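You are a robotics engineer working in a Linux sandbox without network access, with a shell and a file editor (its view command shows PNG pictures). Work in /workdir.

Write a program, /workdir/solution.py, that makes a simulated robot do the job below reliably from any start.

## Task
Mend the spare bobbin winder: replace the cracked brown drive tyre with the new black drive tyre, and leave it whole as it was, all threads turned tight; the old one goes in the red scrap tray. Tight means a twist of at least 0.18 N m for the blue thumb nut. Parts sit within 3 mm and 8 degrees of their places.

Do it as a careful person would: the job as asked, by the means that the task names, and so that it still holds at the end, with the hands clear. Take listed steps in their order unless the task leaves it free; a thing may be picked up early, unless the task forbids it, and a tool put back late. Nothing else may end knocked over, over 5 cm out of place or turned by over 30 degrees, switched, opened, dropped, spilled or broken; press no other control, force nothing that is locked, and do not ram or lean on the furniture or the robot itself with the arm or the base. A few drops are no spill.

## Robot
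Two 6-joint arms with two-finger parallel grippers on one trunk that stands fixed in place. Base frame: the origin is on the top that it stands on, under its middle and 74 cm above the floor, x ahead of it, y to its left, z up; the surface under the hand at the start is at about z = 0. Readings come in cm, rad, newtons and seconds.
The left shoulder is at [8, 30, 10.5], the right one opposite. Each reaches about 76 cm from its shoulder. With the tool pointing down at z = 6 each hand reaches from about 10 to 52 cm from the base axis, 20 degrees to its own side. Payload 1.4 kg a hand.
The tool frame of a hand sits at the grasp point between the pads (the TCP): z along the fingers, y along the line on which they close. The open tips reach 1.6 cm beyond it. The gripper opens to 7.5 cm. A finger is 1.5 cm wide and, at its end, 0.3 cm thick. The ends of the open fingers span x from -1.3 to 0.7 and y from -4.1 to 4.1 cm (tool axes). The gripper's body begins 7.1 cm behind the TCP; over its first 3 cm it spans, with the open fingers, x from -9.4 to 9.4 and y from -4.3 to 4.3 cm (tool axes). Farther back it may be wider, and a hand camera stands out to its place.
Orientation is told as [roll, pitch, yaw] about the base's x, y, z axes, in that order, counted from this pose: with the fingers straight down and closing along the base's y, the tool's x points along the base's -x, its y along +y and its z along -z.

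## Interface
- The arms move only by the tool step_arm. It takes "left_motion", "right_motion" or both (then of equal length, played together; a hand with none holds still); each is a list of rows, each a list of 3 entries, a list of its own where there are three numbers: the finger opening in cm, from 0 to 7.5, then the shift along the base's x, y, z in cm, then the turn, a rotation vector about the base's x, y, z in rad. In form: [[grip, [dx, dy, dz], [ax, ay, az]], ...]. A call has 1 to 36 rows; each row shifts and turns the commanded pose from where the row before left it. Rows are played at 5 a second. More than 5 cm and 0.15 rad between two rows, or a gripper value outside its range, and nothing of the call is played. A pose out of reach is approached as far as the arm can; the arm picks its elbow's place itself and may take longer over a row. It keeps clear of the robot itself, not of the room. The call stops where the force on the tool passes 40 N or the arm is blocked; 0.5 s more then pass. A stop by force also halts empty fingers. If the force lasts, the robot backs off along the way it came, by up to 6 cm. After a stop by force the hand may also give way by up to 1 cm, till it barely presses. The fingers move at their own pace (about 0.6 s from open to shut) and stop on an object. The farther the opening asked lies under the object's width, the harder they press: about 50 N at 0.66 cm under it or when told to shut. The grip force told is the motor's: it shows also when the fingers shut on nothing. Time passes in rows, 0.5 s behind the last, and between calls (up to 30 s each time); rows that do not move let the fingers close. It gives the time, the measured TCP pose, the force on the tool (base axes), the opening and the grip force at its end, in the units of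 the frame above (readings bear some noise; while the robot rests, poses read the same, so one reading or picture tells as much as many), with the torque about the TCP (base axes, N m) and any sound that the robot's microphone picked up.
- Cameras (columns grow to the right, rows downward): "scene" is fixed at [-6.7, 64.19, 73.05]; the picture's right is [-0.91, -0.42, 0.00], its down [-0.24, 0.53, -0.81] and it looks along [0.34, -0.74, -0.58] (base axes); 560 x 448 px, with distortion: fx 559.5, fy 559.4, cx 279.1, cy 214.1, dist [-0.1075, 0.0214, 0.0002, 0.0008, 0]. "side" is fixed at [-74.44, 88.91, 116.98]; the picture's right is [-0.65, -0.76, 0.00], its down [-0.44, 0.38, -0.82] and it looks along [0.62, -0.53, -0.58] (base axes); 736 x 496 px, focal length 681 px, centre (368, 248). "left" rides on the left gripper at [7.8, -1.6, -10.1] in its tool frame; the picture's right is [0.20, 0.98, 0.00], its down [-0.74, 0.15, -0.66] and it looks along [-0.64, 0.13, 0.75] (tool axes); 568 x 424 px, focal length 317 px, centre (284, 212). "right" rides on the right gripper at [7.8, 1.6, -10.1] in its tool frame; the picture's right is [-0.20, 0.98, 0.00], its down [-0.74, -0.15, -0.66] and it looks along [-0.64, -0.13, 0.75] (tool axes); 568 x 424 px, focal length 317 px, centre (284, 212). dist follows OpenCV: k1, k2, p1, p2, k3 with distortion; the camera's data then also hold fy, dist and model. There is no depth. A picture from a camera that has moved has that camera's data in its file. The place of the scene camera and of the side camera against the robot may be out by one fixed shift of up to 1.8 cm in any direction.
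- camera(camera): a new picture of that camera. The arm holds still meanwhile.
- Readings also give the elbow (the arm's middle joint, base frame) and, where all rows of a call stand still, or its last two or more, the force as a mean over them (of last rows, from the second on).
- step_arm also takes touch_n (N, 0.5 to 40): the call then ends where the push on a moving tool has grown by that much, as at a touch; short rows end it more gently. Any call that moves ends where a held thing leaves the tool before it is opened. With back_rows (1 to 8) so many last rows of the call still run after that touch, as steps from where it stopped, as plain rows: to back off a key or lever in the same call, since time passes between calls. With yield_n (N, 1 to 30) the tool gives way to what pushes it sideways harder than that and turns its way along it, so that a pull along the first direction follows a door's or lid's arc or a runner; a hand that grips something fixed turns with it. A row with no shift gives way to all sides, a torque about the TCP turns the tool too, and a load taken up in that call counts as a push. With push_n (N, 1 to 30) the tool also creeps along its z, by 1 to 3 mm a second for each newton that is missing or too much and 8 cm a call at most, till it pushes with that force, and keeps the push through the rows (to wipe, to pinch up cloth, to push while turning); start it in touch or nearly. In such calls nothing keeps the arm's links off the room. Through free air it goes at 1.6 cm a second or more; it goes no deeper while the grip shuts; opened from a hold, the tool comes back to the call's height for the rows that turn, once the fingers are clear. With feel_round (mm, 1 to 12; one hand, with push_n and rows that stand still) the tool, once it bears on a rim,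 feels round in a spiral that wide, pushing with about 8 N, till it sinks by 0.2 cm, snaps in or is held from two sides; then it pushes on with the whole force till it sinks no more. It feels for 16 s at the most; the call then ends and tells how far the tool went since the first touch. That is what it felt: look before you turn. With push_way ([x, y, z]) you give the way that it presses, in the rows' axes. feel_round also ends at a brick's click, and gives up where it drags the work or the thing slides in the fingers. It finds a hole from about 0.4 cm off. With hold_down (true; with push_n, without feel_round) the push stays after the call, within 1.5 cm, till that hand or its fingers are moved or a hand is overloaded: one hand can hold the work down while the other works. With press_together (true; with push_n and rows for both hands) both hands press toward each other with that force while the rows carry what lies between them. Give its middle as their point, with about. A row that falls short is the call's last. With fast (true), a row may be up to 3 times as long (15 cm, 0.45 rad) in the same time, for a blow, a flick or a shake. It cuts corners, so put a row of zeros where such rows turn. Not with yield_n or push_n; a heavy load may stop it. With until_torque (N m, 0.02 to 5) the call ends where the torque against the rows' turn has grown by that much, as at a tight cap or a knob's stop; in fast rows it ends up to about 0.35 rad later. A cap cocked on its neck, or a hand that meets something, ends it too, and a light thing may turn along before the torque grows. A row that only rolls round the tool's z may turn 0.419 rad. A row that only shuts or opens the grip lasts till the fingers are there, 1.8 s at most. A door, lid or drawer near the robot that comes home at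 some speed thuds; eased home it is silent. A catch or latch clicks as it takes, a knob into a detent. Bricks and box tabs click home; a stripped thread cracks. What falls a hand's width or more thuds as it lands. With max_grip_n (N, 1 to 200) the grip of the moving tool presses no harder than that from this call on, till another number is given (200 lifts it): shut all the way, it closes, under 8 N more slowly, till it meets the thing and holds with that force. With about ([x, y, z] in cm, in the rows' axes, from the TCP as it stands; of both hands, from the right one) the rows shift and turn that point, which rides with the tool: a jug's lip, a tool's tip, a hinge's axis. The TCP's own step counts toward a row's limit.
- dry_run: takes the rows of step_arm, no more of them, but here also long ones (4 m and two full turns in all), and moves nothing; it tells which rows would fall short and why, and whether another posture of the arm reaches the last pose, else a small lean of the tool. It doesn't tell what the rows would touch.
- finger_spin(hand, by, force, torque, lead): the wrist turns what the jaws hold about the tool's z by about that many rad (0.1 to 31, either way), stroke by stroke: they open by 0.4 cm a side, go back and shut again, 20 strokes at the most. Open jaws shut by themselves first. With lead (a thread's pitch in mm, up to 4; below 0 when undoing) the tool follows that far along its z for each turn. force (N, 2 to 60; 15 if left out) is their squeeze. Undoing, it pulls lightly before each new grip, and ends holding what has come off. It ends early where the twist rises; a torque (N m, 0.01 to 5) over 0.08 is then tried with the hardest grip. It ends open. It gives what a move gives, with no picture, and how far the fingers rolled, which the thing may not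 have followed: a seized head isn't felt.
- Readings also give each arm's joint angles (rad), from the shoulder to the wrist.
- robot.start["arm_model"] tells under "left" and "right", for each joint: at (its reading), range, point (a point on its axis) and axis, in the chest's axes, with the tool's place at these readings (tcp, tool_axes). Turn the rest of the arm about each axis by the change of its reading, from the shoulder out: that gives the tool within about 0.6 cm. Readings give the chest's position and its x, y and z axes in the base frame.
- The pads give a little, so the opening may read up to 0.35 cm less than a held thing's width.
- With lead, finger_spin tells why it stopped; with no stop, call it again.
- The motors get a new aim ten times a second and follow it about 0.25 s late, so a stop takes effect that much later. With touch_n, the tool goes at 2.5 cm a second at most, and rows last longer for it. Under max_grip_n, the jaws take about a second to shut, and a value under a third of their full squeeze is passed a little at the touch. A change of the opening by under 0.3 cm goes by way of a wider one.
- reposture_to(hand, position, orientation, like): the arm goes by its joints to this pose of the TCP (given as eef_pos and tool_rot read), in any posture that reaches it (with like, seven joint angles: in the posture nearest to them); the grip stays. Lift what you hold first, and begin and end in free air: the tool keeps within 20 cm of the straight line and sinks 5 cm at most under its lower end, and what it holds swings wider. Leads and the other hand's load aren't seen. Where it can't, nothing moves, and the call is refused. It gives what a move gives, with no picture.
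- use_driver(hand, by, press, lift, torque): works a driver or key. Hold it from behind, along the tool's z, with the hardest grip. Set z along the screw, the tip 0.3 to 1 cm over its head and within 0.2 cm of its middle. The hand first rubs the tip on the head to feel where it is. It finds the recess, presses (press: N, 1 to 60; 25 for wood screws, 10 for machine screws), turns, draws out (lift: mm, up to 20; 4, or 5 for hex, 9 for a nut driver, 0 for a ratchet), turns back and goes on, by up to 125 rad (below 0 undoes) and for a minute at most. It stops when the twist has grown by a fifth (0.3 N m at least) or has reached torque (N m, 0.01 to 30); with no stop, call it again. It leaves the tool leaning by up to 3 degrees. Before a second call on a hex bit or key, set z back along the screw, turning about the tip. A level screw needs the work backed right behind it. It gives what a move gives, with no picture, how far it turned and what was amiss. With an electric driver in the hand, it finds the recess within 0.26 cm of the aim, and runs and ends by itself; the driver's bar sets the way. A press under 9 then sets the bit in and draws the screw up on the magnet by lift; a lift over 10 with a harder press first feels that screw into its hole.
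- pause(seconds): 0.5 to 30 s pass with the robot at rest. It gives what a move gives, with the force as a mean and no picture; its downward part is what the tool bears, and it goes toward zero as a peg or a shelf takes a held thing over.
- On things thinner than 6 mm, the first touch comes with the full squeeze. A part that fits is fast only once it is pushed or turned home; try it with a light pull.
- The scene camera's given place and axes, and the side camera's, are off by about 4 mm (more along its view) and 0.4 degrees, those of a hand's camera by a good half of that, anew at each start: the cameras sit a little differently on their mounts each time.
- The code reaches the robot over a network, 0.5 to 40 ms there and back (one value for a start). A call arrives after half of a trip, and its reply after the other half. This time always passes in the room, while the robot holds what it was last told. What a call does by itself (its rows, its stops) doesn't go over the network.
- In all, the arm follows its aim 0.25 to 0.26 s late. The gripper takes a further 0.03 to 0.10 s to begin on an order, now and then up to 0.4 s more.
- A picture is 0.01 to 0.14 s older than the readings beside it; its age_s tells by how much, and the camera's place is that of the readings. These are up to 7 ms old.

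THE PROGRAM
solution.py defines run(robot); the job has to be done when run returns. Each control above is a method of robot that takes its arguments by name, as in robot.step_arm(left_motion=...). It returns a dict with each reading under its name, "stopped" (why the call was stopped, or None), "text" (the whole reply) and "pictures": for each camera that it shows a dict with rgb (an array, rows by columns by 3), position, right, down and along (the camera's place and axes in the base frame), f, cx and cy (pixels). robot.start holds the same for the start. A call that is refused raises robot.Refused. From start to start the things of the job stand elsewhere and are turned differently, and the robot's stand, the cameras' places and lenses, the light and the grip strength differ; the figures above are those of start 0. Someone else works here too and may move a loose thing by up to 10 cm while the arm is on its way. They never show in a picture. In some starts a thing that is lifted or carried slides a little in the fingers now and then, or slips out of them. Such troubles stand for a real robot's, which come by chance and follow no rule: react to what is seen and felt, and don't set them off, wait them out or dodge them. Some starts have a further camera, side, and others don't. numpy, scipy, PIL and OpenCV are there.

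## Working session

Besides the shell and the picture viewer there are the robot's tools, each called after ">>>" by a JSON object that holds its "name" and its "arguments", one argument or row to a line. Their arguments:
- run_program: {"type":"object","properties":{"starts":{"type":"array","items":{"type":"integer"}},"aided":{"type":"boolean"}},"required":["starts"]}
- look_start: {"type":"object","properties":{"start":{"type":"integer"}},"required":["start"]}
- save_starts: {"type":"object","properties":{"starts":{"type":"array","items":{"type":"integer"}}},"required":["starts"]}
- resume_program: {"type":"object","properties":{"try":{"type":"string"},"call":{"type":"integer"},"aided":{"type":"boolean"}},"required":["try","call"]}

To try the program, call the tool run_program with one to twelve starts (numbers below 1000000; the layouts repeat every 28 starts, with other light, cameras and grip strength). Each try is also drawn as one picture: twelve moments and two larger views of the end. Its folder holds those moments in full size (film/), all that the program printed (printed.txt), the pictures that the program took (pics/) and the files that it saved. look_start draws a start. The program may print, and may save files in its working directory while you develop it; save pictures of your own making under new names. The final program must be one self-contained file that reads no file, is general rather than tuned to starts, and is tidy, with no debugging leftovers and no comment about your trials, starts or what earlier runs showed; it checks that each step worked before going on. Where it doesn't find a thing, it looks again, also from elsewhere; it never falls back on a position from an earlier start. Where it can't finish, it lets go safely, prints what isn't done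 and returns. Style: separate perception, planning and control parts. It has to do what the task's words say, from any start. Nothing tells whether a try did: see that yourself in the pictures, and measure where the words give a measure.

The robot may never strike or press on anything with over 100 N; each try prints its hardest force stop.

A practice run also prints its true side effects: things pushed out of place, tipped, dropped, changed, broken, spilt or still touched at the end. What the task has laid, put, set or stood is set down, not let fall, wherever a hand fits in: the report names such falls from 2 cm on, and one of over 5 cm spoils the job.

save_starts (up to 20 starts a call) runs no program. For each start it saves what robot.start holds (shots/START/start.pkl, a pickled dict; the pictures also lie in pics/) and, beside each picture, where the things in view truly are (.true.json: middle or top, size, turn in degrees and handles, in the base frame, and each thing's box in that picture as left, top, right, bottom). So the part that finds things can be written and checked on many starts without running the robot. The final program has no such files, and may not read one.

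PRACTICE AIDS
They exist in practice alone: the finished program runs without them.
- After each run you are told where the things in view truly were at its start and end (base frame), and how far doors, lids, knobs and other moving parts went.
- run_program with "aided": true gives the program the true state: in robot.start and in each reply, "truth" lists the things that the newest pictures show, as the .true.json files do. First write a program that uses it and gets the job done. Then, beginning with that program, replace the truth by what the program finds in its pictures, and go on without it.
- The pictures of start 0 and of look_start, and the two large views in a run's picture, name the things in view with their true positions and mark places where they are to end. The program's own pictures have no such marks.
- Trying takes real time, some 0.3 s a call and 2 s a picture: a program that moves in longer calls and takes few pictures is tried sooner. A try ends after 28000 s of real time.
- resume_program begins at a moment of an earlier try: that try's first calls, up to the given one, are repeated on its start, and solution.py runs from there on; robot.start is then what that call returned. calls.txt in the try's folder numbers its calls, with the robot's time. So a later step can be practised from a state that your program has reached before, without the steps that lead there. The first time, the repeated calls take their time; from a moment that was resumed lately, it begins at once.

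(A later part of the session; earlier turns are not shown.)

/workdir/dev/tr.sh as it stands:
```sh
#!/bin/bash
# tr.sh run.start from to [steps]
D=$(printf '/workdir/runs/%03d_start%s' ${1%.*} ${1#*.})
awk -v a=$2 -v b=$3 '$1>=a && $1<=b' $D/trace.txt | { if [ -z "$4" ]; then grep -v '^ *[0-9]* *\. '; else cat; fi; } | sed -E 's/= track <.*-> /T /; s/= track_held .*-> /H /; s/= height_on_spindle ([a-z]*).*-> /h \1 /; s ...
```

>>> {"name": "run_program", "arguments": {
  "starts": [208,5,7,14,22,25,2,19],
  "aided": true
}}

```text
start 208: the program ran to its end; ended at 903 s after 731 calls; force stops 0; side effects: none; picture: runs/028_start208/film.png
truly, at the start (base frame, cm): spare winder body middle [28.8, 3.4, 5.6], turned -74.0 degrees; black drive tyre middle [19.1, -13.3, 1.8], turned -60.0 degrees; clamp plate middle [28.1, 5.5, 7.3], turned -74.0 degrees; brass collar middle [28.1, 5.5, 8.5], turned -74.0 degrees; blue thumb nut middle [28.1, 5.5, 9.9], turned -74.0 degrees; cracked brown drive tyre middle [28.1, 5.5, 6.0], turned -74.0 degrees; scrap tray top [39.8, -16.3, 1.6], turned -84.0 degrees; red cone spring middle [42.2, 30.0, 2.9], turned -90.0 degrees; green cone spring middle [36.0, 30.0, 2.9], turned -90.0 degrees; tension knob middle [42.2, 23.6, 2.2], turned -90.0 degrees; tension knob middle [36.0, 23.6, 2.2], turned -90.0 degrees; black release collar middle [42.2, 36.4, 2.4], turned -90.0 degrees; black release collar middle [36.0, 36.4, 2.4], turned -90.0 degrees; yellow cone spring middle [48.4, 30.0, 2.9], turned -90.0 degrees; tension knob middle [48.4, 23.6, 2.2], turned -90.0 degrees; black release collar middle [48.4, 36.4, 2.4], turned -90.0 degrees
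truly, at the end (base frame, cm): spare winder body middle [28.8, 3.4, 5.6], turned -73.0 degrees; black drive tyre middle [28.2, 5.5, 6.0], turned -39.0 degrees; clamp plate middle [28.1, 5.5, 7.3], turned 21.0 degrees; brass collar middle [39.4, 3.4, 1.8], turned -87.0 degrees; blue thumb nut middle [40.9, 9.0, 2.0], turned 179.0 degrees; cracked brown drive tyre middle [39.5, -16.4, 2.2], turned 7.0 degrees; scrap tray top [40.0, -16.5, 1.6], turned -84.0 degrees; red cone spring middle [42.2, 30.0, 2.9], turned -90.0 degrees; green cone spring middle [36.0, 30.0, 2.9], turned -90.0 degrees; tension knob middle [42.2, 23.6, 2.2], turned -90.0 degrees; tension knob middle [36.0, 23.6, 2.2], turned -90.0 degrees; black release collar middle [42.2, 36.4, 2.4], turned -90.0 degrees; black release collar middle [36.0, 36.4, 2.4], turned -90.0 degrees; yellow cone spring middle [48.4, 30.0, 2.9], turned -90.0 degrees; tension knob middle [48.4, 23.6, 2.2], turned -90.0 degrees; black release collar middle [48.4, 36.4, 2.4], turned -90.0 degrees
307:z1.9t0/1/30/t0 337:z1.9t180/1/69/t0 406:z1.9t0/1/29/t1 435:z1.9t0/1/30/t0 465:z1.9t0/1/39/t1 504:z5.1t0/1/30/t1 563:z5.1t0/1/29/t1 622:z1.9t180/1/67/t1 True
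calls 731 clock 903 real 1536

start 5: the program ran to its end; ended at 2512 s after 1502 calls; force stops 0; side effects: none; picture: runs/028_start5/film.png
truly, at the start (base frame, cm): spare winder body middle [28.0, 8.9, 5.6], turned -85.0 degrees; black drive tyre middle [14.5, 12.7, 1.8], turned -160.0 degrees; clamp plate middle [27.8, 11.1, 7.3], turned -85.0 degrees; blue thumb nut middle [27.8, 11.1, 9.9], turned -85.0 degrees; cracked brown drive tyre middle [27.8, 11.1, 6.0], turned -85.0 degrees; scrap tray top [34.0, -14.2, 1.6], turned -93.0 degrees; tension knob middle [37.2, 28.6, 2.2], turned -90.0 degrees; tension knob middle [43.4, 28.6, 2.2], turned -90.0 degrees; red cone spring middle [37.2, 35.0, 2.9], turned -90.0 degrees; yellow cone spring middle [43.4, 35.0, 2.9], turned -90.0 degrees; tension knob middle [31.0, 28.6, 2.2], turned -90.0 degrees; green cone spring middle [31.0, 35.0, 2.9], turned -90.0 degrees; black release collar middle [37.2, 41.4, 2.4], turned -90.0 degrees; black release collar middle [43.4, 41.4, 2.4], turned -90.0 degrees; black release collar middle [31.0, 41.4, 2.4], turned -90.0 degrees; red scrap tray middle [34.0, -14.2, 2.3], turned -93.0 degrees
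truly, at the end (base frame, cm): spare winder body middle [27.9, 8.9, 5.6], turned -85.0 degrees; black drive tyre middle [27.7, 11.1, 6.0], turned 180.0 degrees; clamp plate middle [27.8, 11.1, 7.3], turned 117.0 degrees; brass collar middle [18.3, 7.1, 1.8], turned -97.0 degrees; blue thumb nut middle [39.5, 11.2, 2.0], turned 148.0 degrees; cracked brown drive tyre middle [34.1, -14.6, 2.2], turned -84.0 degrees; scrap tray top [34.0, -14.3, 1.6], turned -93.0 degrees; tension knob middle [37.2, 28.6, 2.2], turned -90.0 degrees; tension knob middle [43.4, 28.6, 2.2], turned -90.0 degrees; red cone spring middle [37.2, 35.0, 2.9], turned -90.0 degrees; yellow cone spring middle [43.4, 35.0, 2.9], turned -90.0 degrees; tension knob middle [31.0, 28.6, 2.2], turned -90.0 degrees; green cone spring middle [31.0, 35.0, 2.9], turned -90.0 degrees; black release collar middle [37.2, 41.4, 2.4], turned -90.0 degrees; black release collar middle [43.4, 41.4, 2.4], turned -90.0 degrees; black release collar middle [31.0, 41.4, 2.4], turned -90.0 degrees
272:z6.2t34/1/68/t1 340:z1.9t178/9/1134/t1 True
calls 1502 clock 2512 real 3372

start 7: the program ran to its end; ended at 1050 s after 798 calls; force stops 0; side effects: none; picture: runs/028_start7/film.png
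truly, at the start (base frame, cm): spare winder body middle [31.3, 1.8, 5.6], turned -76.0 degrees; black drive tyre middle [23.3, -13.5, 1.8], turned -91.0 degrees; clamp plate middle [30.8, 4.0, 7.3], turned -76.0 degrees; brass collar middle [30.8, 4.0, 8.5], turned -76.0 degrees; blue thumb nut middle [30.8, 4.0, 9.9], turned -76.0 degrees; cracked brown drive tyre middle [30.8, 4.0, 6.0], turned -76.0 degrees; scrap tray top [41.7, -19.1, 1.6], turned -80.0 degrees; red cone spring middle [42.2, 30.0, 2.9], turned -90.0 degrees; green cone spring middle [36.0, 30.0, 2.9], turned -90.0 degrees; tension knob middle [42.2, 23.6, 2.2], turned -90.0 degrees; tension knob middle [36.0, 23.6, 2.2], turned -90.0 degrees; black release collar middle [42.2, 36.4, 2.4], turned -90.0 degrees; black release collar middle [36.0, 36.4, 2.4], turned -90.0 degrees; yellow cone spring middle [48.4, 30.0, 2.9], turned -90.0 degrees; tension knob middle [48.4, 23.6, 2.2], turned -90.0 degrees; black release collar middle [48.4, 36.4, 2.4], turned -90.0 degrees
truly, at the end (base frame, cm): spare winder body middle [31.3, 1.8, 5.6], turned -76.0 degrees; black drive tyre middle [30.8, 4.0, 6.0], turned -71.0 degrees; clamp plate middle [30.8, 4.0, 7.3], turned -87.0 degrees; brass collar middle [23.2, -3.0, 1.8], turned -85.0 degrees; blue thumb nut middle [41.2, 8.2, 2.0], turned -173.0 degrees; cracked brown drive tyre middle [41.2, -19.3, 2.2], turned -24.0 degrees; scrap tray top [41.7, -19.1, 1.6], turned -80.0 degrees; red cone spring middle [42.2, 30.0, 2.9], turned -90.0 degrees; green cone spring middle [36.0, 30.0, 2.9], turned -90.0 degrees; tension knob middle [42.2, 23.6, 2.2], turned -90.0 degrees; tension knob middle [36.0, 23.6, 2.2], turned -90.0 degrees; black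 release collar middle [42.2, 36.4, 2.4], turned -90.0 degrees; black release collar middle [36.0, 36.4, 2.4], turned -90.0 degrees; yellow cone spring middle [48.4, 30.0, 2.9], turned -90.0 degrees; red scrap tray middle [41.7, -19.1, 2.3], turned -80.0 degrees; tension knob middle [48.4, 23.6, 2.2], turned -90.0 degrees
306:z1.9t0/1/38/t0 344:z1.9t0/1/32/t0 376:z1.9t180/2/105/t0 481:z1.9t0/1/29/t0 510:z1.9t180/2/102/t0 612:z6.7t56/1/59/t0 671:z2.0t178/1/64/t0 735:z1.9t0/1/32/t0 True
calls 798 clock 1050 real 1857

start 14: the program ran to its end; ended at 1147 s after 858 calls; force stops 0; side effects: none; picture: runs/028_start14/film.png
truly, at the start (base frame, cm): spare winder body middle [24.8, 3.8, 5.6], turned -59.0 degrees; black drive tyre middle [11.7, 5.7, 1.6], turned 113.0 degrees; clamp plate middle [23.6, 5.7, 7.3], turned -59.0 degrees; brass collar middle [23.6, 5.7, 8.5], turned -59.0 degrees; blue thumb nut middle [23.6, 5.7, 9.9], turned -59.0 degrees; cracked brown drive tyre middle [23.6, 5.7, 6.0], turned -59.0 degrees; scrap tray top [37.1, -14.6, 1.6], turned -83.0 degrees; tension knob middle [37.2, 28.6, 2.2], turned -90.0 degrees; tension knob middle [43.4, 28.6, 2.2], turned -90.0 degrees; red cone spring middle [37.2, 35.0, 2.9], turned -90.0 degrees; yellow cone spring middle [43.4, 35.0, 2.9], turned -90.0 degrees; tension knob middle [31.0, 28.6, 2.2], turned -90.0 degrees; green cone spring middle [31.0, 35.0, 2.9], turned -90.0 degrees; black release collar middle [37.2, 41.4, 2.4], turned -90.0 degrees; black release collar middle [43.4, 41.4, 2.4], turned -90.0 degrees; black release collar middle [31.0, 41.4, 2.4], turned -90.0 degrees
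truly, at the end (base frame, cm): spare winder body middle [24.8, 3.8, 5.6], turned -59.0 degrees; black drive tyre middle [23.6, 5.7, 6.0], turned -2.0 degrees; clamp plate middle [23.6, 5.7, 7.3], turned 31.0 degrees; brass collar middle [37.0, 4.5, 1.8], turned -61.0 degrees; blue thumb nut middle [36.1, 10.2, 2.0], turned -162.0 degrees; cracked brown drive tyre middle [36.8, -14.9, 2.2], turned -120.0 degrees; scrap tray top [37.1, -14.6, 1.6], turned -83.0 degrees; tension knob middle [37.2, 28.6, 2.2], turned -90.0 degrees; tension knob middle [43.4, 28.6, 2.2], turned -90.0 degrees; red cone spring middle [37.2, 35.0, 2.9], turned -90.0 degrees; yellow cone spring middle [43.4, 35.0, 2.9], turned -90.0 degrees; tension knob middle [31.0, 28.6, 2.2], turned -90.0 degrees; green cone spring middle [31.0, 35.0, 2.9], turned -90.0 degrees; black release collar middle [37.2, 41.4, 2.4], turned -90.0 degrees; black release collar middle [43.4, 41.4, 2.4], turned -90.0 degrees; red scrap tray middle [37.1, -14.6, 2.3], turned -83.0 degrees
329:z1.9t0/1/29/t1 358:z3.5t60/2/98/t1 456:z1.9t180/1/76/t1 532:z1.9t0/1/36/t1 568:z1.9t180/1/100/t1 668:z5.1t0/1/33/t1 732:z1.9t180/1/68/t1 800:z1.9t0/1/32/t1 True
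calls 858 clock 1147 real 1931

start 22: the program ran to its end; ended at 1133 s after 903 calls; force stops 0; side effects: none; picture: runs/028_start22/film.png
truly, at the start (base frame, cm): spare winder body middle [39.3, 3.7, 5.6], turned -43.0 degrees; black drive tyre middle [21.4, 0.8, 1.8], turned -100.0 degrees; clamp plate middle [37.7, 5.2, 7.3], turned -43.0 degrees; blue thumb nut middle [37.7, 5.2, 9.9], turned -43.0 degrees; cracked brown drive tyre middle [37.7, 5.2, 6.0], turned -43.0 degrees; scrap tray top [42.2, -15.6, 1.6], turned -92.0 degrees; tension knob middle [42.2, 28.6, 2.2], turned -90.0 degrees; tension knob middle [36.0, 28.6, 2.2], turned -90.0 degrees; red cone spring middle [42.2, 35.0, 2.9], turned -90.0 degrees; green cone spring middle [36.0, 35.0, 2.9], turned -90.0 degrees; tension knob middle [48.4, 28.6, 2.2], turned -90.0 degrees; yellow cone spring middle [48.4, 35.0, 2.9], turned -90.0 degrees; black release collar middle [42.2, 41.4, 2.4], turned -90.0 degrees; black release collar middle [36.0, 41.4, 2.4], turned -90.0 degrees; tension unit base middle [27.2, 34.4, 4.5], turned -90.0 degrees; black release collar middle [48.4, 41.4, 2.4], turned -90.0 degrees
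truly, at the end (base frame, cm): spare winder body middle [39.3, 3.7, 5.6], turned -43.0 degrees; black drive tyre middle [37.7, 5.2, 6.0], turned -76.0 degrees; clamp plate middle [37.7, 5.2, 7.3], turned 53.0 degrees; brass collar middle [26.5, 5.7, 1.8], turned -107.0 degrees; blue thumb nut middle [26.2, 11.7, 2.0], turned 103.0 degrees; cracked brown drive tyre middle [42.5, -15.8, 2.2], turned -17.0 degrees; scrap tray top [42.2, -15.6, 1.6], turned -92.0 degrees; tension knob middle [42.2, 28.6, 2.2], turned -90.0 degrees; tension knob middle [36.0, 28.6, 2.2], turned -90.0 degrees; red cone spring middle [42.2, 35.0, 2.9], turned -90.0 degrees; green cone spring middle [36.0, 35.0, 2.9], turned -90.0 degrees; tension knob middle [48.4, 28.6, 2.2], turned -90.0 degrees; yellow cone spring middle [48.4, 35.0, 2.9], turned -90.0 degrees; black release collar middle [42.2, 41.4, 2.4], turned -90.0 degrees; tension unit base middle [27.2, 34.4, 4.5], turned -90.0 degrees; red scrap tray middle [42.2, -15.6, 2.3], turned -92.0 degrees
350:z1.9t0/1/29/t0 379:z1.9t180/1/70/t1 449:z1.9t0/1/39/t1 488:z1.9t0/1/30/t1 518:z1.9t180/1/72/t1 590:z3.4t56/1/61/t1 651:z1.9t180/1/130/t1 781:z3.5t64/2/91/t1 True
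calls 903 clock 1133 real 1989

start 25: the program ran to its end; ended at 1061 s after 834 calls; force stops 0; side effects: none; picture: runs/028_start25/film.png
truly, at the start (base frame, cm): spare winder body middle [34.0, 1.9, 5.6], turned -101.0 degrees; black drive tyre middle [25.1, 9.8, 1.8], turned -93.0 degrees; clamp plate middle [34.4, 4.1, 7.3], turned -101.0 degrees; brass collar middle [34.4, 4.1, 8.5], turned -101.0 degrees; blue thumb nut middle [34.4, 4.1, 9.9], turned -101.0 degrees; cracked brown drive tyre middle [34.4, 4.1, 6.0], turned -101.0 degrees; scrap tray top [24.8, -15.9, 1.6], turned -71.0 degrees; red cone spring middle [42.2, 30.0, 2.9], turned -90.0 degrees; green cone spring middle [36.0, 30.0, 2.9], turned -90.0 degrees; tension knob middle [42.2, 23.6, 2.2], turned -90.0 degrees; tension knob middle [36.0, 23.6, 2.2], turned -90.0 degrees; black release collar middle [42.2, 36.4, 2.4], turned -90.0 degrees; black release collar middle [36.0, 36.4, 2.4], turned -90.0 degrees; yellow cone spring middle [48.4, 30.0, 2.9], turned -90.0 degrees; tension knob middle [48.4, 23.6, 2.2], turned -90.0 degrees; black release collar middle [48.4, 36.4, 2.4], turned -90.0 degrees
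truly, at the end (base frame, cm): spare winder body middle [34.0, 1.9, 5.6], turned -101.0 degrees; black drive tyre middle [34.4, 4.0, 6.0], turned -87.0 degrees; clamp plate middle [34.5, 4.0, 7.3], turned 114.0 degrees; brass collar middle [23.8, 4.6, 1.8], turned 175.0 degrees; blue thumb nut middle [47.1, 8.7, 2.0], turned -101.0 degrees; cracked brown drive tyre middle [25.2, -16.0, 2.2], turned -79.0 degrees; scrap tray top [24.8, -15.9, 1.6], turned -71.0 degrees; red cone spring middle [42.2, 30.0, 2.9], turned -90.0 degrees; green cone spring middle [36.0, 30.0, 2.9], turned -90.0 degrees; tension knob middle [42.2, 23.6, 2.2], turned -90.0 degrees; tension knob middle [36.0, 23.6, 2.2], turned -90.0 degrees; black release collar middle [42.2, 36.4, 2.4], turned -90.0 degrees; black release collar middle [36.0, 36.4, 2.4], turned -90.0 degrees; yellow cone spring middle [48.4, 30.0, 2.9], turned -90.0 degrees; tension knob middle [48.4, 23.6, 2.2], turned -90.0 degrees; black release collar middle [48.4, 36.4, 2.4], turned -90.0 degrees
322:z1.9t180/1/78/t1 400:z1.9t0/1/30/t1 430:z3.4t57/1/62/t1 492:z1.9t178/1/74/t1 566:z3.3t44/1/64/t1 630:z1.9t0/1/37/t1 667:z3.5t57/1/72/t1 739:z1.9t0/2/60/t1 True
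calls 834 clock 1061 real 1894

start 2: the program ran to its end; ended at 851 s after 639 calls; force stops 0; side effects: none; picture: runs/028_start2/film.png
truly, at the start (base frame, cm): spare winder body middle [35.5, 4.1, 5.6], turned -139.0 degrees; black drive tyre middle [18.9, -15.5, 1.8], turned 68.0 degrees; clamp plate middle [37.1, 5.5, 7.3], turned -139.0 degrees; blue thumb nut middle [37.1, 5.5, 9.9], turned -139.0 degrees; cracked brown drive tyre middle [37.1, 5.5, 6.0], turned -139.0 degrees; scrap tray top [32.7, -14.7, 1.6], turned -161.0 degrees; red cone spring middle [42.2, 30.0, 2.9], turned -90.0 degrees; green cone spring middle [36.0, 30.0, 2.9], turned -90.0 degrees; tension knob middle [42.2, 23.6, 2.2], turned -90.0 degrees; tension knob middle [36.0, 23.6, 2.2], turned -90.0 degrees; black release collar middle [42.2, 36.4, 2.4], turned -90.0 degrees; black release collar middle [36.0, 36.4, 2.4], turned -90.0 degrees; yellow cone spring middle [48.4, 30.0, 2.9], turned -90.0 degrees; tension knob middle [48.4, 23.6, 2.2], turned -90.0 degrees; black release collar middle [48.4, 36.4, 2.4], turned -90.0 degrees; tension unit kit board middle [36.0, 39.6, 1.3], turned -90.0 degrees
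truly, at the end (base frame, cm): spare winder body middle [35.5, 4.0, 5.6], turned -139.0 degrees; black drive tyre middle [37.1, 5.5, 6.0], turned 87.0 degrees; clamp plate middle [37.2, 5.5, 7.3], turned -35.0 degrees; brass collar middle [23.3, 4.6, 1.8], turned -114.0 degrees; blue thumb nut middle [24.5, 10.2, 2.0], turned 145.0 degrees; cracked brown drive tyre middle [33.1, -15.2, 2.2], turned -160.0 degrees; scrap tray top [32.7, -14.7, 1.6], turned -161.0 degrees; red cone spring middle [42.2, 30.0, 2.9], turned -90.0 degrees; green cone spring middle [36.0, 30.0, 2.9], turned -90.0 degrees; tension knob middle [36.0, 23.6, 2.2], turned -90.0 degrees; black release collar middle [42.2, 36.4, 2.4], turned -90.0 degrees; black release collar middle [36.0, 36.4, 2.4], turned -90.0 degrees; yellow cone spring middle [48.4, 30.0, 2.9], turned -90.0 degrees; black release collar middle [48.4, 36.4, 2.4], turned -90.0 degrees; tension unit base middle [27.2, 29.4, 4.5], turned -90.0 degrees; tension unit kit board middle [36.0, 39.6, 1.3], turned -90.0 degrees
287:z1.9t0/1/35/t0 322:z1.9t0/1/30/t0 352:z1.9t0/1/35/t0 387:z1.4t20/1/30/t21 417:z1.9t180/1/65/t1 482:z1.9t0/1/35/t0 517:z1.9t0/1/61/t1 578:z1.9t0/1/38/t1 True
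calls 639 clock 851 real 1459

start 19: the program ran to its end; ended at 1465 s after 1050 calls; force stops 0; side effects: none; picture: runs/028_start19/film.png
truly, at the start (base frame, cm): spare winder body middle [29.4, 2.7, 5.6], turned -105.0 degrees; black drive tyre middle [22.9, -14.1, 1.8], turned -42.0 degrees; clamp plate middle [30.0, 4.9, 7.3], turned -105.0 degrees; brass collar middle [30.0, 4.9, 8.5], turned -105.0 degrees; blue thumb nut middle [30.0, 4.9, 9.9], turned -105.0 degrees; cracked brown drive tyre middle [30.0, 4.9, 6.0], turned -105.0 degrees; scrap tray top [40.1, -18.4, 1.6], turned -80.0 degrees; red cone spring middle [42.2, 30.0, 2.9], turned -90.0 degrees; green cone spring middle [36.0, 30.0, 2.9], turned -90.0 degrees; tension knob middle [42.2, 23.6, 2.2], turned -90.0 degrees; tension knob middle [36.0, 23.6, 2.2], turned -90.0 degrees; black release collar middle [42.2, 36.4, 2.4], turned -90.0 degrees; black release collar middle [36.0, 36.4, 2.4], turned -90.0 degrees; yellow cone spring middle [48.4, 30.0, 2.9], turned -90.0 degrees; tension knob middle [48.4, 23.6, 2.2], turned -90.0 degrees; black release collar middle [48.4, 36.4, 2.4], turned -90.0 degrees
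truly, at the end (base frame, cm): spare winder body middle [29.4, 2.7, 5.6], turned -105.0 degrees; black drive tyre middle [30.0, 4.8, 6.0], turned -22.0 degrees; clamp plate middle [30.0, 4.8, 7.3], turned 3.0 degrees; brass collar middle [40.7, 2.4, 1.8], turned -131.0 degrees; blue thumb nut middle [39.6, 8.3, 2.0], turned 145.0 degrees; cracked brown drive tyre middle [40.2, -18.5, 2.2], turned 153.0 degrees; scrap tray top [40.1, -18.4, 1.6], turned -80.0 degrees; red cone spring middle [42.2, 30.0, 2.9], turned -90.0 degrees; green cone spring middle [36.0, 30.0, 2.9], turned -90.0 degrees; tension knob middle [42.2, 23.6, 2.2], turned -90.0 degrees; tension knob middle [36.0, 23.6, 2.2], turned -90.0 degrees; black release collar middle [42.2, 36.4, 2.4], turned -90.0 degrees; black release collar middle [36.0, 36.4, 2.4], turned -90.0 degrees; yellow cone spring middle [48.4, 30.0, 2.9], turned -90.0 degrees; tension knob middle [48.4, 23.6, 2.2], turned -90.0 degrees; red scrap tray middle [40.1, -18.4, 2.3], turned -80.0 degrees
299:z1.9t178/1/74/t0 373:z1.9t180/1/102/t1 475:z6.2t35/1/34/t35 536:z1.9t0/1/30/t0 566:z3.5t67/5/192/t0 758:z1.9t180/2/98/t0 856:z1.9t0/1/29/t0 885:z1.9t180/2/142/t0 True
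calls 1050 clock 1465 real 2356
```

```bash
cd /workdir; cp -r src dev/src_028; grep "PRINT\|tip_over" runs/028_start5/trace.txt | awk '$1>330' | tr -s ' ' | cut -c1-90 | tr '\n' ';'; echo; W=190 dev/tr.sh 28.5 340 440 | grep "TRUE.*pl\|acquire_part\|< hover_over\|SETBACK\|plan_parking\|< feasible" | head -70 | cut -c1-170
```

```text
 344 PRINT cycle: the clamp plate slipped out of the fingers; 480 PRINT cycle: the clamp plate can't be found; 598 PRINT cycle: the clamp plate can't be found; 720 PRINT cycle: the clamp plate can't be found; 843 PRINT cycle: the clamp plate can't be found; 959 PRINT cycle: the clamp plate can't be found;1074 PRINT cycle: the clamp plate can't be found;1211 PRINT cycle: the clamp plate can't be found;1336 PRINT cycle: the clamp plate can't be found;1376 > tip_over L;1412 > tip_over L;1446 > tip_over L;
 341 TRUE pl[20.4,5.8,1.9]y-107.0t178 co[18.5,7.0,1.8]y-100.0t0
 344 ! SETBACK in travel: the clamp plate slipped out of the fingers
 349 ! SETBACK in measure: the clamp plate isn't on the spindle
 350 = acquire_part plate <27.95,11.44,9.20 y-1.46> 1.00 -> (<26.31,12.46,8.80 y.00 a-.124,.053>q.63n228,<26.29,12.47,9.00 y-1.46 a.016,-.008>q.57n223) [1.0s]
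 353 = acquire_part plate <25.82,7.55,1.20 y.00> 10.00 -> (<20.70,5.94,2.55 y.15 a-.059,.068 DOWN>q.85n162,<20.70,5.94,2.55 y.15 a-.059,.068 DOWN>q.85n162) [4.1s]
 356 = acquire_part plate <25.82,7.55,1.20 y.00> 10.00 -> (<20.54,6.04,2.49 y.89 a-.026,.073 DOWN>q.82n163,<20.55,6.06,2.53 y2.81 a-.030,.076 DOWN>q.82n163) [5.4s]
 359 = acquire_part plate <22.96,8.72,1.20 y.00> 4.90 ([22.96,8.72,1.20],[22.96,8.72,4.35]) -> (<20.91,5.94,2.58 y1.86 a-.058,.054 DOWN>q.83n162,<20.90,5.94,2.59 y-1.14 a
 362 = acquire_part plate <23.46,4.04,1.20 y.00> 4.90 ([23.46,4.04,1.20],[23.46,4.04,4.35]) -> (<20.68,5.91,2.67 y1.75 a-.056,.058 DOWN>q.82n165,<20.44,6.22,2.63 y.15 a.5
 365 = acquire_part plate <22.47,13.40,1.20 y.00> 4.90 ([22.47,13.40,1.20],[22.47,13.40,4.35]) -> () [1.0s]
 368 = acquire_part plate <29.01,1.47,1.20 y.00> 4.90 ([29.01,1.47,1.20],[29.01,1.47,4.35]) -> () [1.3s]
 371 = acquire_part plate <33.40,9.83,1.20 y.00> 4.90 ([33.40,9.83,1.20],[33.40,9.83,4.35]) -> () [1.7s]
 377 = acquire_part plate <20.70,5.70,1.20 y.00> 4.90 ([20.70,5.70,1.20]) -> (<20.80,5.91,2.68 y.22 a-.054,.059 DOWN>q.83n162,<20.80,5.91,2.68 y.22 a-.054,.059 DOWN>q.83n
 408 = acquire_part plate <48.60,-15.30,1.20 y.00> 4.90 ([48.60,-15.30,1.20]) -> () [1.4s]
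 411 = acquire_part plate <49.80,-1.50,1.20 y.00> 4.90 ([49.80,-1.50,1.20]) -> () [1.7s]
 415 = acquire_part plate <31.50,10.80,4.35 y.00> 4.90 ([31.50,10.80,1.20],[31.50,10.80,4.35]) -> () [1.5s]
 419 = acquire_part plate <48.30,-21.90,1.20 y.00> 4.90 ([48.30,-21.90,1.20]) -> () [1.2s]
 422 = acquire_part plate <48.60,-18.00,1.20 y.00> 4.90 ([48.60,-18.00,1.20]) -> () [1.6s]
 427 = acquire_part plate <8.10,-14.70,1.20 y.00> 4.90 ([8.10,-14.70,1.20]) -> () [1.1s]
 430 = acquire_part plate <7.50,-18.00,1.20 y.00> 4.90 ([7.50,-18.00,1.20]) -> () [1.3s]
 433 = acquire_part plate <6.00,-21.00,1.20 y.00> 4.90 ([6.00,-21.00,1.20]) -> () [1.4s]
 436 = acquire_part plate <27.60,3.90,4.35 y.00> 4.90 ([27.60,3.90,4.35]) -> () [1.3s]
 439 = acquire_part plate <34.50,16.50,1.20 y.00> 4.90 ([34.50,16.50,1.20]) -> () [.8s]
```

```bash
cd /workdir; W=190 dev/tr.sh 28.19 566 760 | grep "TRUE.*pl\[\|< hover_over\|PRINT\|tip_over\|close_on" | sed -E 's/ (W|new|co|nut|old|tray)\[[^ ]*//g' | cut -c1-100 | awk '{printf "%s;", $0}' | fold -w 4000; echo; echo; for s in 208 5 7 14 22 25 2 19; do f=28.$s; D=runs/028_start$s; for n in $(grep "> tip_over" $D/trace.txt | awk '{print $1}'); do if dev/tr.sh $f $((n+1)) $((n+1)) s | grep -q push_n; then echo -n "== $f $n: "; W=170 dev/tr.sh $f $((n-4)) $((n+5)) s | grep -o "^ *[0-9]* TRUE.* pl\[[^ ]*" | sed -E 's/^ *([0-9]+) TRUE.* pl\[.*,(.*)\]y.*t/\1:z\2t/' | tr '\n' ' '; echo; fi; done; done | cut -c1-220; grep -h PRINT runs/028_start{208,7,14,22,25,2,19}/trace.txt | sed 's/.*PRINT//' | sort | uniq -c
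```

```text
 567 TRUE pl[24.3,4.6,3.5]y81.0t67; 570 PRINT cycle: the clamp plate slipped out of the fingers; 591 < hover_over <23.95,3.80,3.29 y-.25 a-.503,.188>s-7.2b2.4; 605 TRUE pl[24.3,4.6,3.5]y81.0t66; 606 TRUE pl[24.4,4.6,3.5]y81.0t66; 608 PRINT cycle: the clamp plate isn't between the fingers; 630 < hover_over <24.02,3.64,3.27 y-.23 a-.505,.127>s-6.7b2.4; 639 TRUE pl[24.3,4.6,3.5]y83.0t67; 641 TRUE pl[24.3,4.6,3.5]y82.0t67; 652 TRUE pl[24.3,4.6,3.5]y83.0t67; 656 TRUE pl[24.3,4.6,3.5]y82.0t67; 656 PRINT cycle: the clamp plate isn't between the fingers; 671 < hover_over <23.98,3.63,3.28 y2.88 a-.513,.146>s-7.2b2.4; 683 TRUE pl[24.3,4.6,3.5]y82.0t66; 684 TRUE pl[23.9,4.5,3.6]y96.0t73; 685 TRUE pl[23.7,4.5,3.6]y106.0t77; 686 PRINT cycle: the clamp plate isn't where it was; 687 TRUE pl[20.9,3.7,1.9]y85.0t180; 702 < hover_over <20.71,2.54,1.91 y-.84 a-.321,.329>s-25.4b4.6; 711 > close_on L plate <20.39,2.60,3.15 y-2.32 a.023,.007 DOWN>; 714 TRUE pl[20.8,3.9,3.6]y85.0t180; 716 TRUE pl[20.9,3.8,3.7]y85.0t180; 718 TRUE pl[24.3,5.2,6.8]y-77.0t105; 720 TRUE pl[24.3,5.0,4.7]y-77.0t105; 721 TRUE pl[24.3,5.0,4.4]y-78.0t105; 722 TRUE pl[24.3,5.0,4.1]y-78.0t105; 723 TRUE pl[24.3,4.9,3.6]y-78.0t105; 724 TRUE pl[24.3,4.9,3.3]y-78.0t105; 725 TRUE pl[24.4,4.9,3.3]y-77.0t105; 725 > tip_over L; 726 TRUE pl[20.9,5.3,2.5]y-125.0t17; 727 TRUE pl[20.8,4.8,1.9]y-124.0t0; 728 TRUE pl[20.8,4.7,1.9]y-123.0t0; 728 PRINT cycle: the clamp plate slipped out of the fingers; 742 < hover_over <20.54,3.42,1.67 y-1.52>s2.4b2.4; 754 > close_on L plate <20.35,3.39,1.28 y.00 a-.007,.005>; 756 TRUE pl[20.9,4.7,1.9]y-123.0t0; 757 TRUE pl[20.8,4.8,3.6]y-123.0t0; 759 TRUE pl[20.6,3.9,1.9]y-82.0t180;

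== 28.208 380: 376:z4.2t96 377:z3.8t96 378:z3.5t96 379:z3.5t96 380:z3.5t96 381:z3.1t37 382:z3.1t37 383:z1.9t0 
== 28.208 665: 662:z4.0t106 663:z3.6t99 664:z3.4t97 666:z3.5t60 668:z1.9t0 
== 28.5 1376: 1373:z3.8t97 1374:z3.4t98 1375:z3.4t100 1376:z3.3t103 1377:z3.4t89 1378:z3.4t89 1379:z1.9t180 
== 28.5 1412: 1409:z3.7t96 1410:z3.4t98 1411:z3.4t102 1412:z3.4t103 1413:z3.5t94 1414:z3.7t94 1415:z1.9t180 
== 28.5 1446: 1443:z3.8t96 1444:z3.5t97 1446:z3.4t100 1447:z3.6t70 1448:z3.6t70 1449:z1.9t0 
== 28.7 458: 454:z4.1t100 455:z3.7t100 456:z3.4t101 457:z3.4t103 458:z3.3t107 459:z3.3t47 460:z3.3t46 461:z1.9t0 
== 28.7 588: 584:z4.2t98 585:z3.7t98 586:z3.4t98 587:z3.4t98 588:z3.4t100 589:z3.0t31 591:z1.9t0 
== 28.7 712: 708:z4.3t96 709:z3.9t96 710:z3.6t96 711:z3.4t96 712:z3.4t97 713:z2.9t28 714:z2.9t27 715:z1.9t0 
== 28.14 503: 499:z4.0t98 500:z3.6t98 501:z3.4t99 502:z3.4t100 503:z3.4t101 504:z2.9t29 505:z2.9t28 506:z1.9t0 
== 28.14 608: 604:z4.1t120 605:z3.5t120 606:z3.2t120 607:z3.0t120 608:z3.0t123 609:z2.5t139 610:z2.4t143 611:z1.9t180 
== 28.14 640: 637:z4.0t95 638:z3.5t95 639:z3.5t95 640:z3.5t95 641:z2.9t28 642:z2.8t24 643:z1.9t0 
== 28.14 772: 769:z4.0t98 770:z3.4t97 771:z3.4t97 773:z3.5t67 774:z3.5t67 775:z1.9t0 
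== 28.22 418: 414:z4.2t95 415:z3.7t95 416:z3.5t95 417:z3.5t95 419:z3.6t76 421:z1.9t0 
== 28.22 562: 558:z4.4t98 559:z3.8t98 560:z3.5t98 561:z3.4t98 562:z3.4t97 563:z3.6t68 564:z3.6t68 565:z1.9t0 
== 28.22 688: 685:z4.0t97 686:z3.4t98 687:z3.4t97 689:z3.5t96 691:z1.9t180 
== 28.22 722: 719:z4.1t104 720:z3.4t104 721:z3.3t104 723:z3.5t101 725:z1.9t180 
== 28.22 756: 753:z3.7t95 754:z3.5t96 755:z3.5t96 756:z3.4t98 757:z3.6t76 759:z1.9t0 
== 28.25 373: 369:z6.9t108 371:z4.8t107 372:z4.8t106 373:z4.8t106 374:z3.6t61 375:z3.5t59 376:z1.9t0 
== 28.25 541: 537:z7.1t98 539:z4.8t97 540:z4.7t96 541:z4.7t96 542:z3.4t50 543:z3.0t30 544:z1.9t0 
== 28.2 456: 452:z4.1t105 453:z3.8t105 454:z3.5t105 455:z3.3t105 456:z3.3t107 457:z3.6t78 458:z3.6t78 459:z1.9t0 
== 28.19 348: 344:z4.0t102 345:z3.6t102 346:z3.4t102 347:z3.3t105 348:z3.3t106 349:z3.2t39 350:z3.2t38 351:z1.9t0 
== 28.19 413: 410:z4.0t107 411:z3.3t107 413:z3.3t106 414:z3.4t95 416:z1.9t180 
== 28.19 448: 445:z4.0t111 446:z3.2t111 447:z3.2t112 448:z3.1t116 449:z3.5t54 450:z3.4t53 451:z1.9t0 
== 28.19 725: 721:z4.4t105 722:z4.1t105 723:z3.6t105 724:z3.3t105 725:z3.3t105 726:z2.5t17 727:z1.9t0 728:z1.9t0 
== 28.19 802: 798:z4.4t112 799:z3.8t112 800:z3.4t112 801:z3.2t113 802:z3.1t114 803:z3.5t79 804:z3.5t82 805:z2.4t147 
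== 28.19 926: 922:z6.6t113 924:z4.5t112 925:z4.5t112 926:z4.5t111 927:z3.4t97 928:z3.3t103 929:z2.1t167 
== 28.19 1000: 996:z4.3t103 997:z3.8t103 998:z3.5t103 999:z3.4t103 1000:z3.3t107 1001:z2.9t30 1002:z2.9t26 1003:z1.9t0 
      3  cycle: the clamp plate isn't between the fingers
      3  cycle: the clamp plate isn't where it was
     61  cycle: the clamp plate slipped out of the fingers
```

```bash
cd /workdir; grep -n "def admits" -A32 src/e_plan.py; grep -n "def tip_over" -A50 src/g_job.py; cat dev/build.sh
```

```text
177:    def admits(self, part, pose):
178-        """Whether a part could lie at a pose: not where another one lies, nor inside the winder's body."""
179-        return (all(level_distance(pose.p, other.p) > 2.0 for other in self.loose.values())
180-                and room(pose.at([2 * part.middle]) + 1.2 * UP, [self.body]) > 0)
181-
182-    def obstacles(self, but=None):
183-        found = [Obstacle(Pose(pose.p), (0, 0), part.shape.radius, pose.p[2] + part.extent(pose.axis, UP))
184-                 for part, pose in self.loose.items() if part is not but]
185-        if self.tray is not None:
186-            x, y = np.divide(TRAY_SIZE, 2) - 0.15
187-            found += [Obstacle(self.tray @ Pose(middle), half, 0.15, MAT_TOP + TRAY_HEIGHT)
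188-                      for side in (-1, 1) for middle, half in (((side * x, 0, 0), (0, y)), ((0, side * y, 0), (x, 0)))]
189-        if self.winder is not None:
190-            foot = self.winder.p[2]
191-            found += [self.body, Obstacle(self.winder @ BOBBIN_PLACE, (0, 0), 1.1, foot + 5.4),
192-                      Obstacle(self.winder, (0, 0), HUB_SHAPE.radius, foot + HUB_HEIGHT),
193-                      Obstacle(self.winder, (0, 0), 0.8, foot + SPINDLE_HEIGHT)]
194-            found += [Obstacle(self.winder, (0, 0), part.shape.radius, foot + height + part.shape.height + 0.15)
195-                      for part, height in self.stack.items()]
196-        return found
197-
198-
199-def room(points, obstacles):
200-    """The least clearance between points and obstacles."""
201-    return min([np.inf] + [np.maximum(thing.distance(points), points[:, 2] - thing.top).min() for thing in obstacles])
202-
203-
204-def lift_needed(points, obstacles, beside=2.2, above=1.2):
205-    """How far the points must rise to pass over the obstacles."""
206-    return max([0.0] + [float(np.max((thing.top + above - points[:, 2]) * (thing.distance(points) < beside)))
207-                        for thing in obstacles])
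208-
209-
#!/bin/bash
cd /workdir; cat src/*.py > solution.py; [ "$1" = final ] || cat dev/tail.py >> solution.py; [ -n "$2" ] && cat $2 >> solution.py; python -m py_compile solution.py && wc -l solution.py
```

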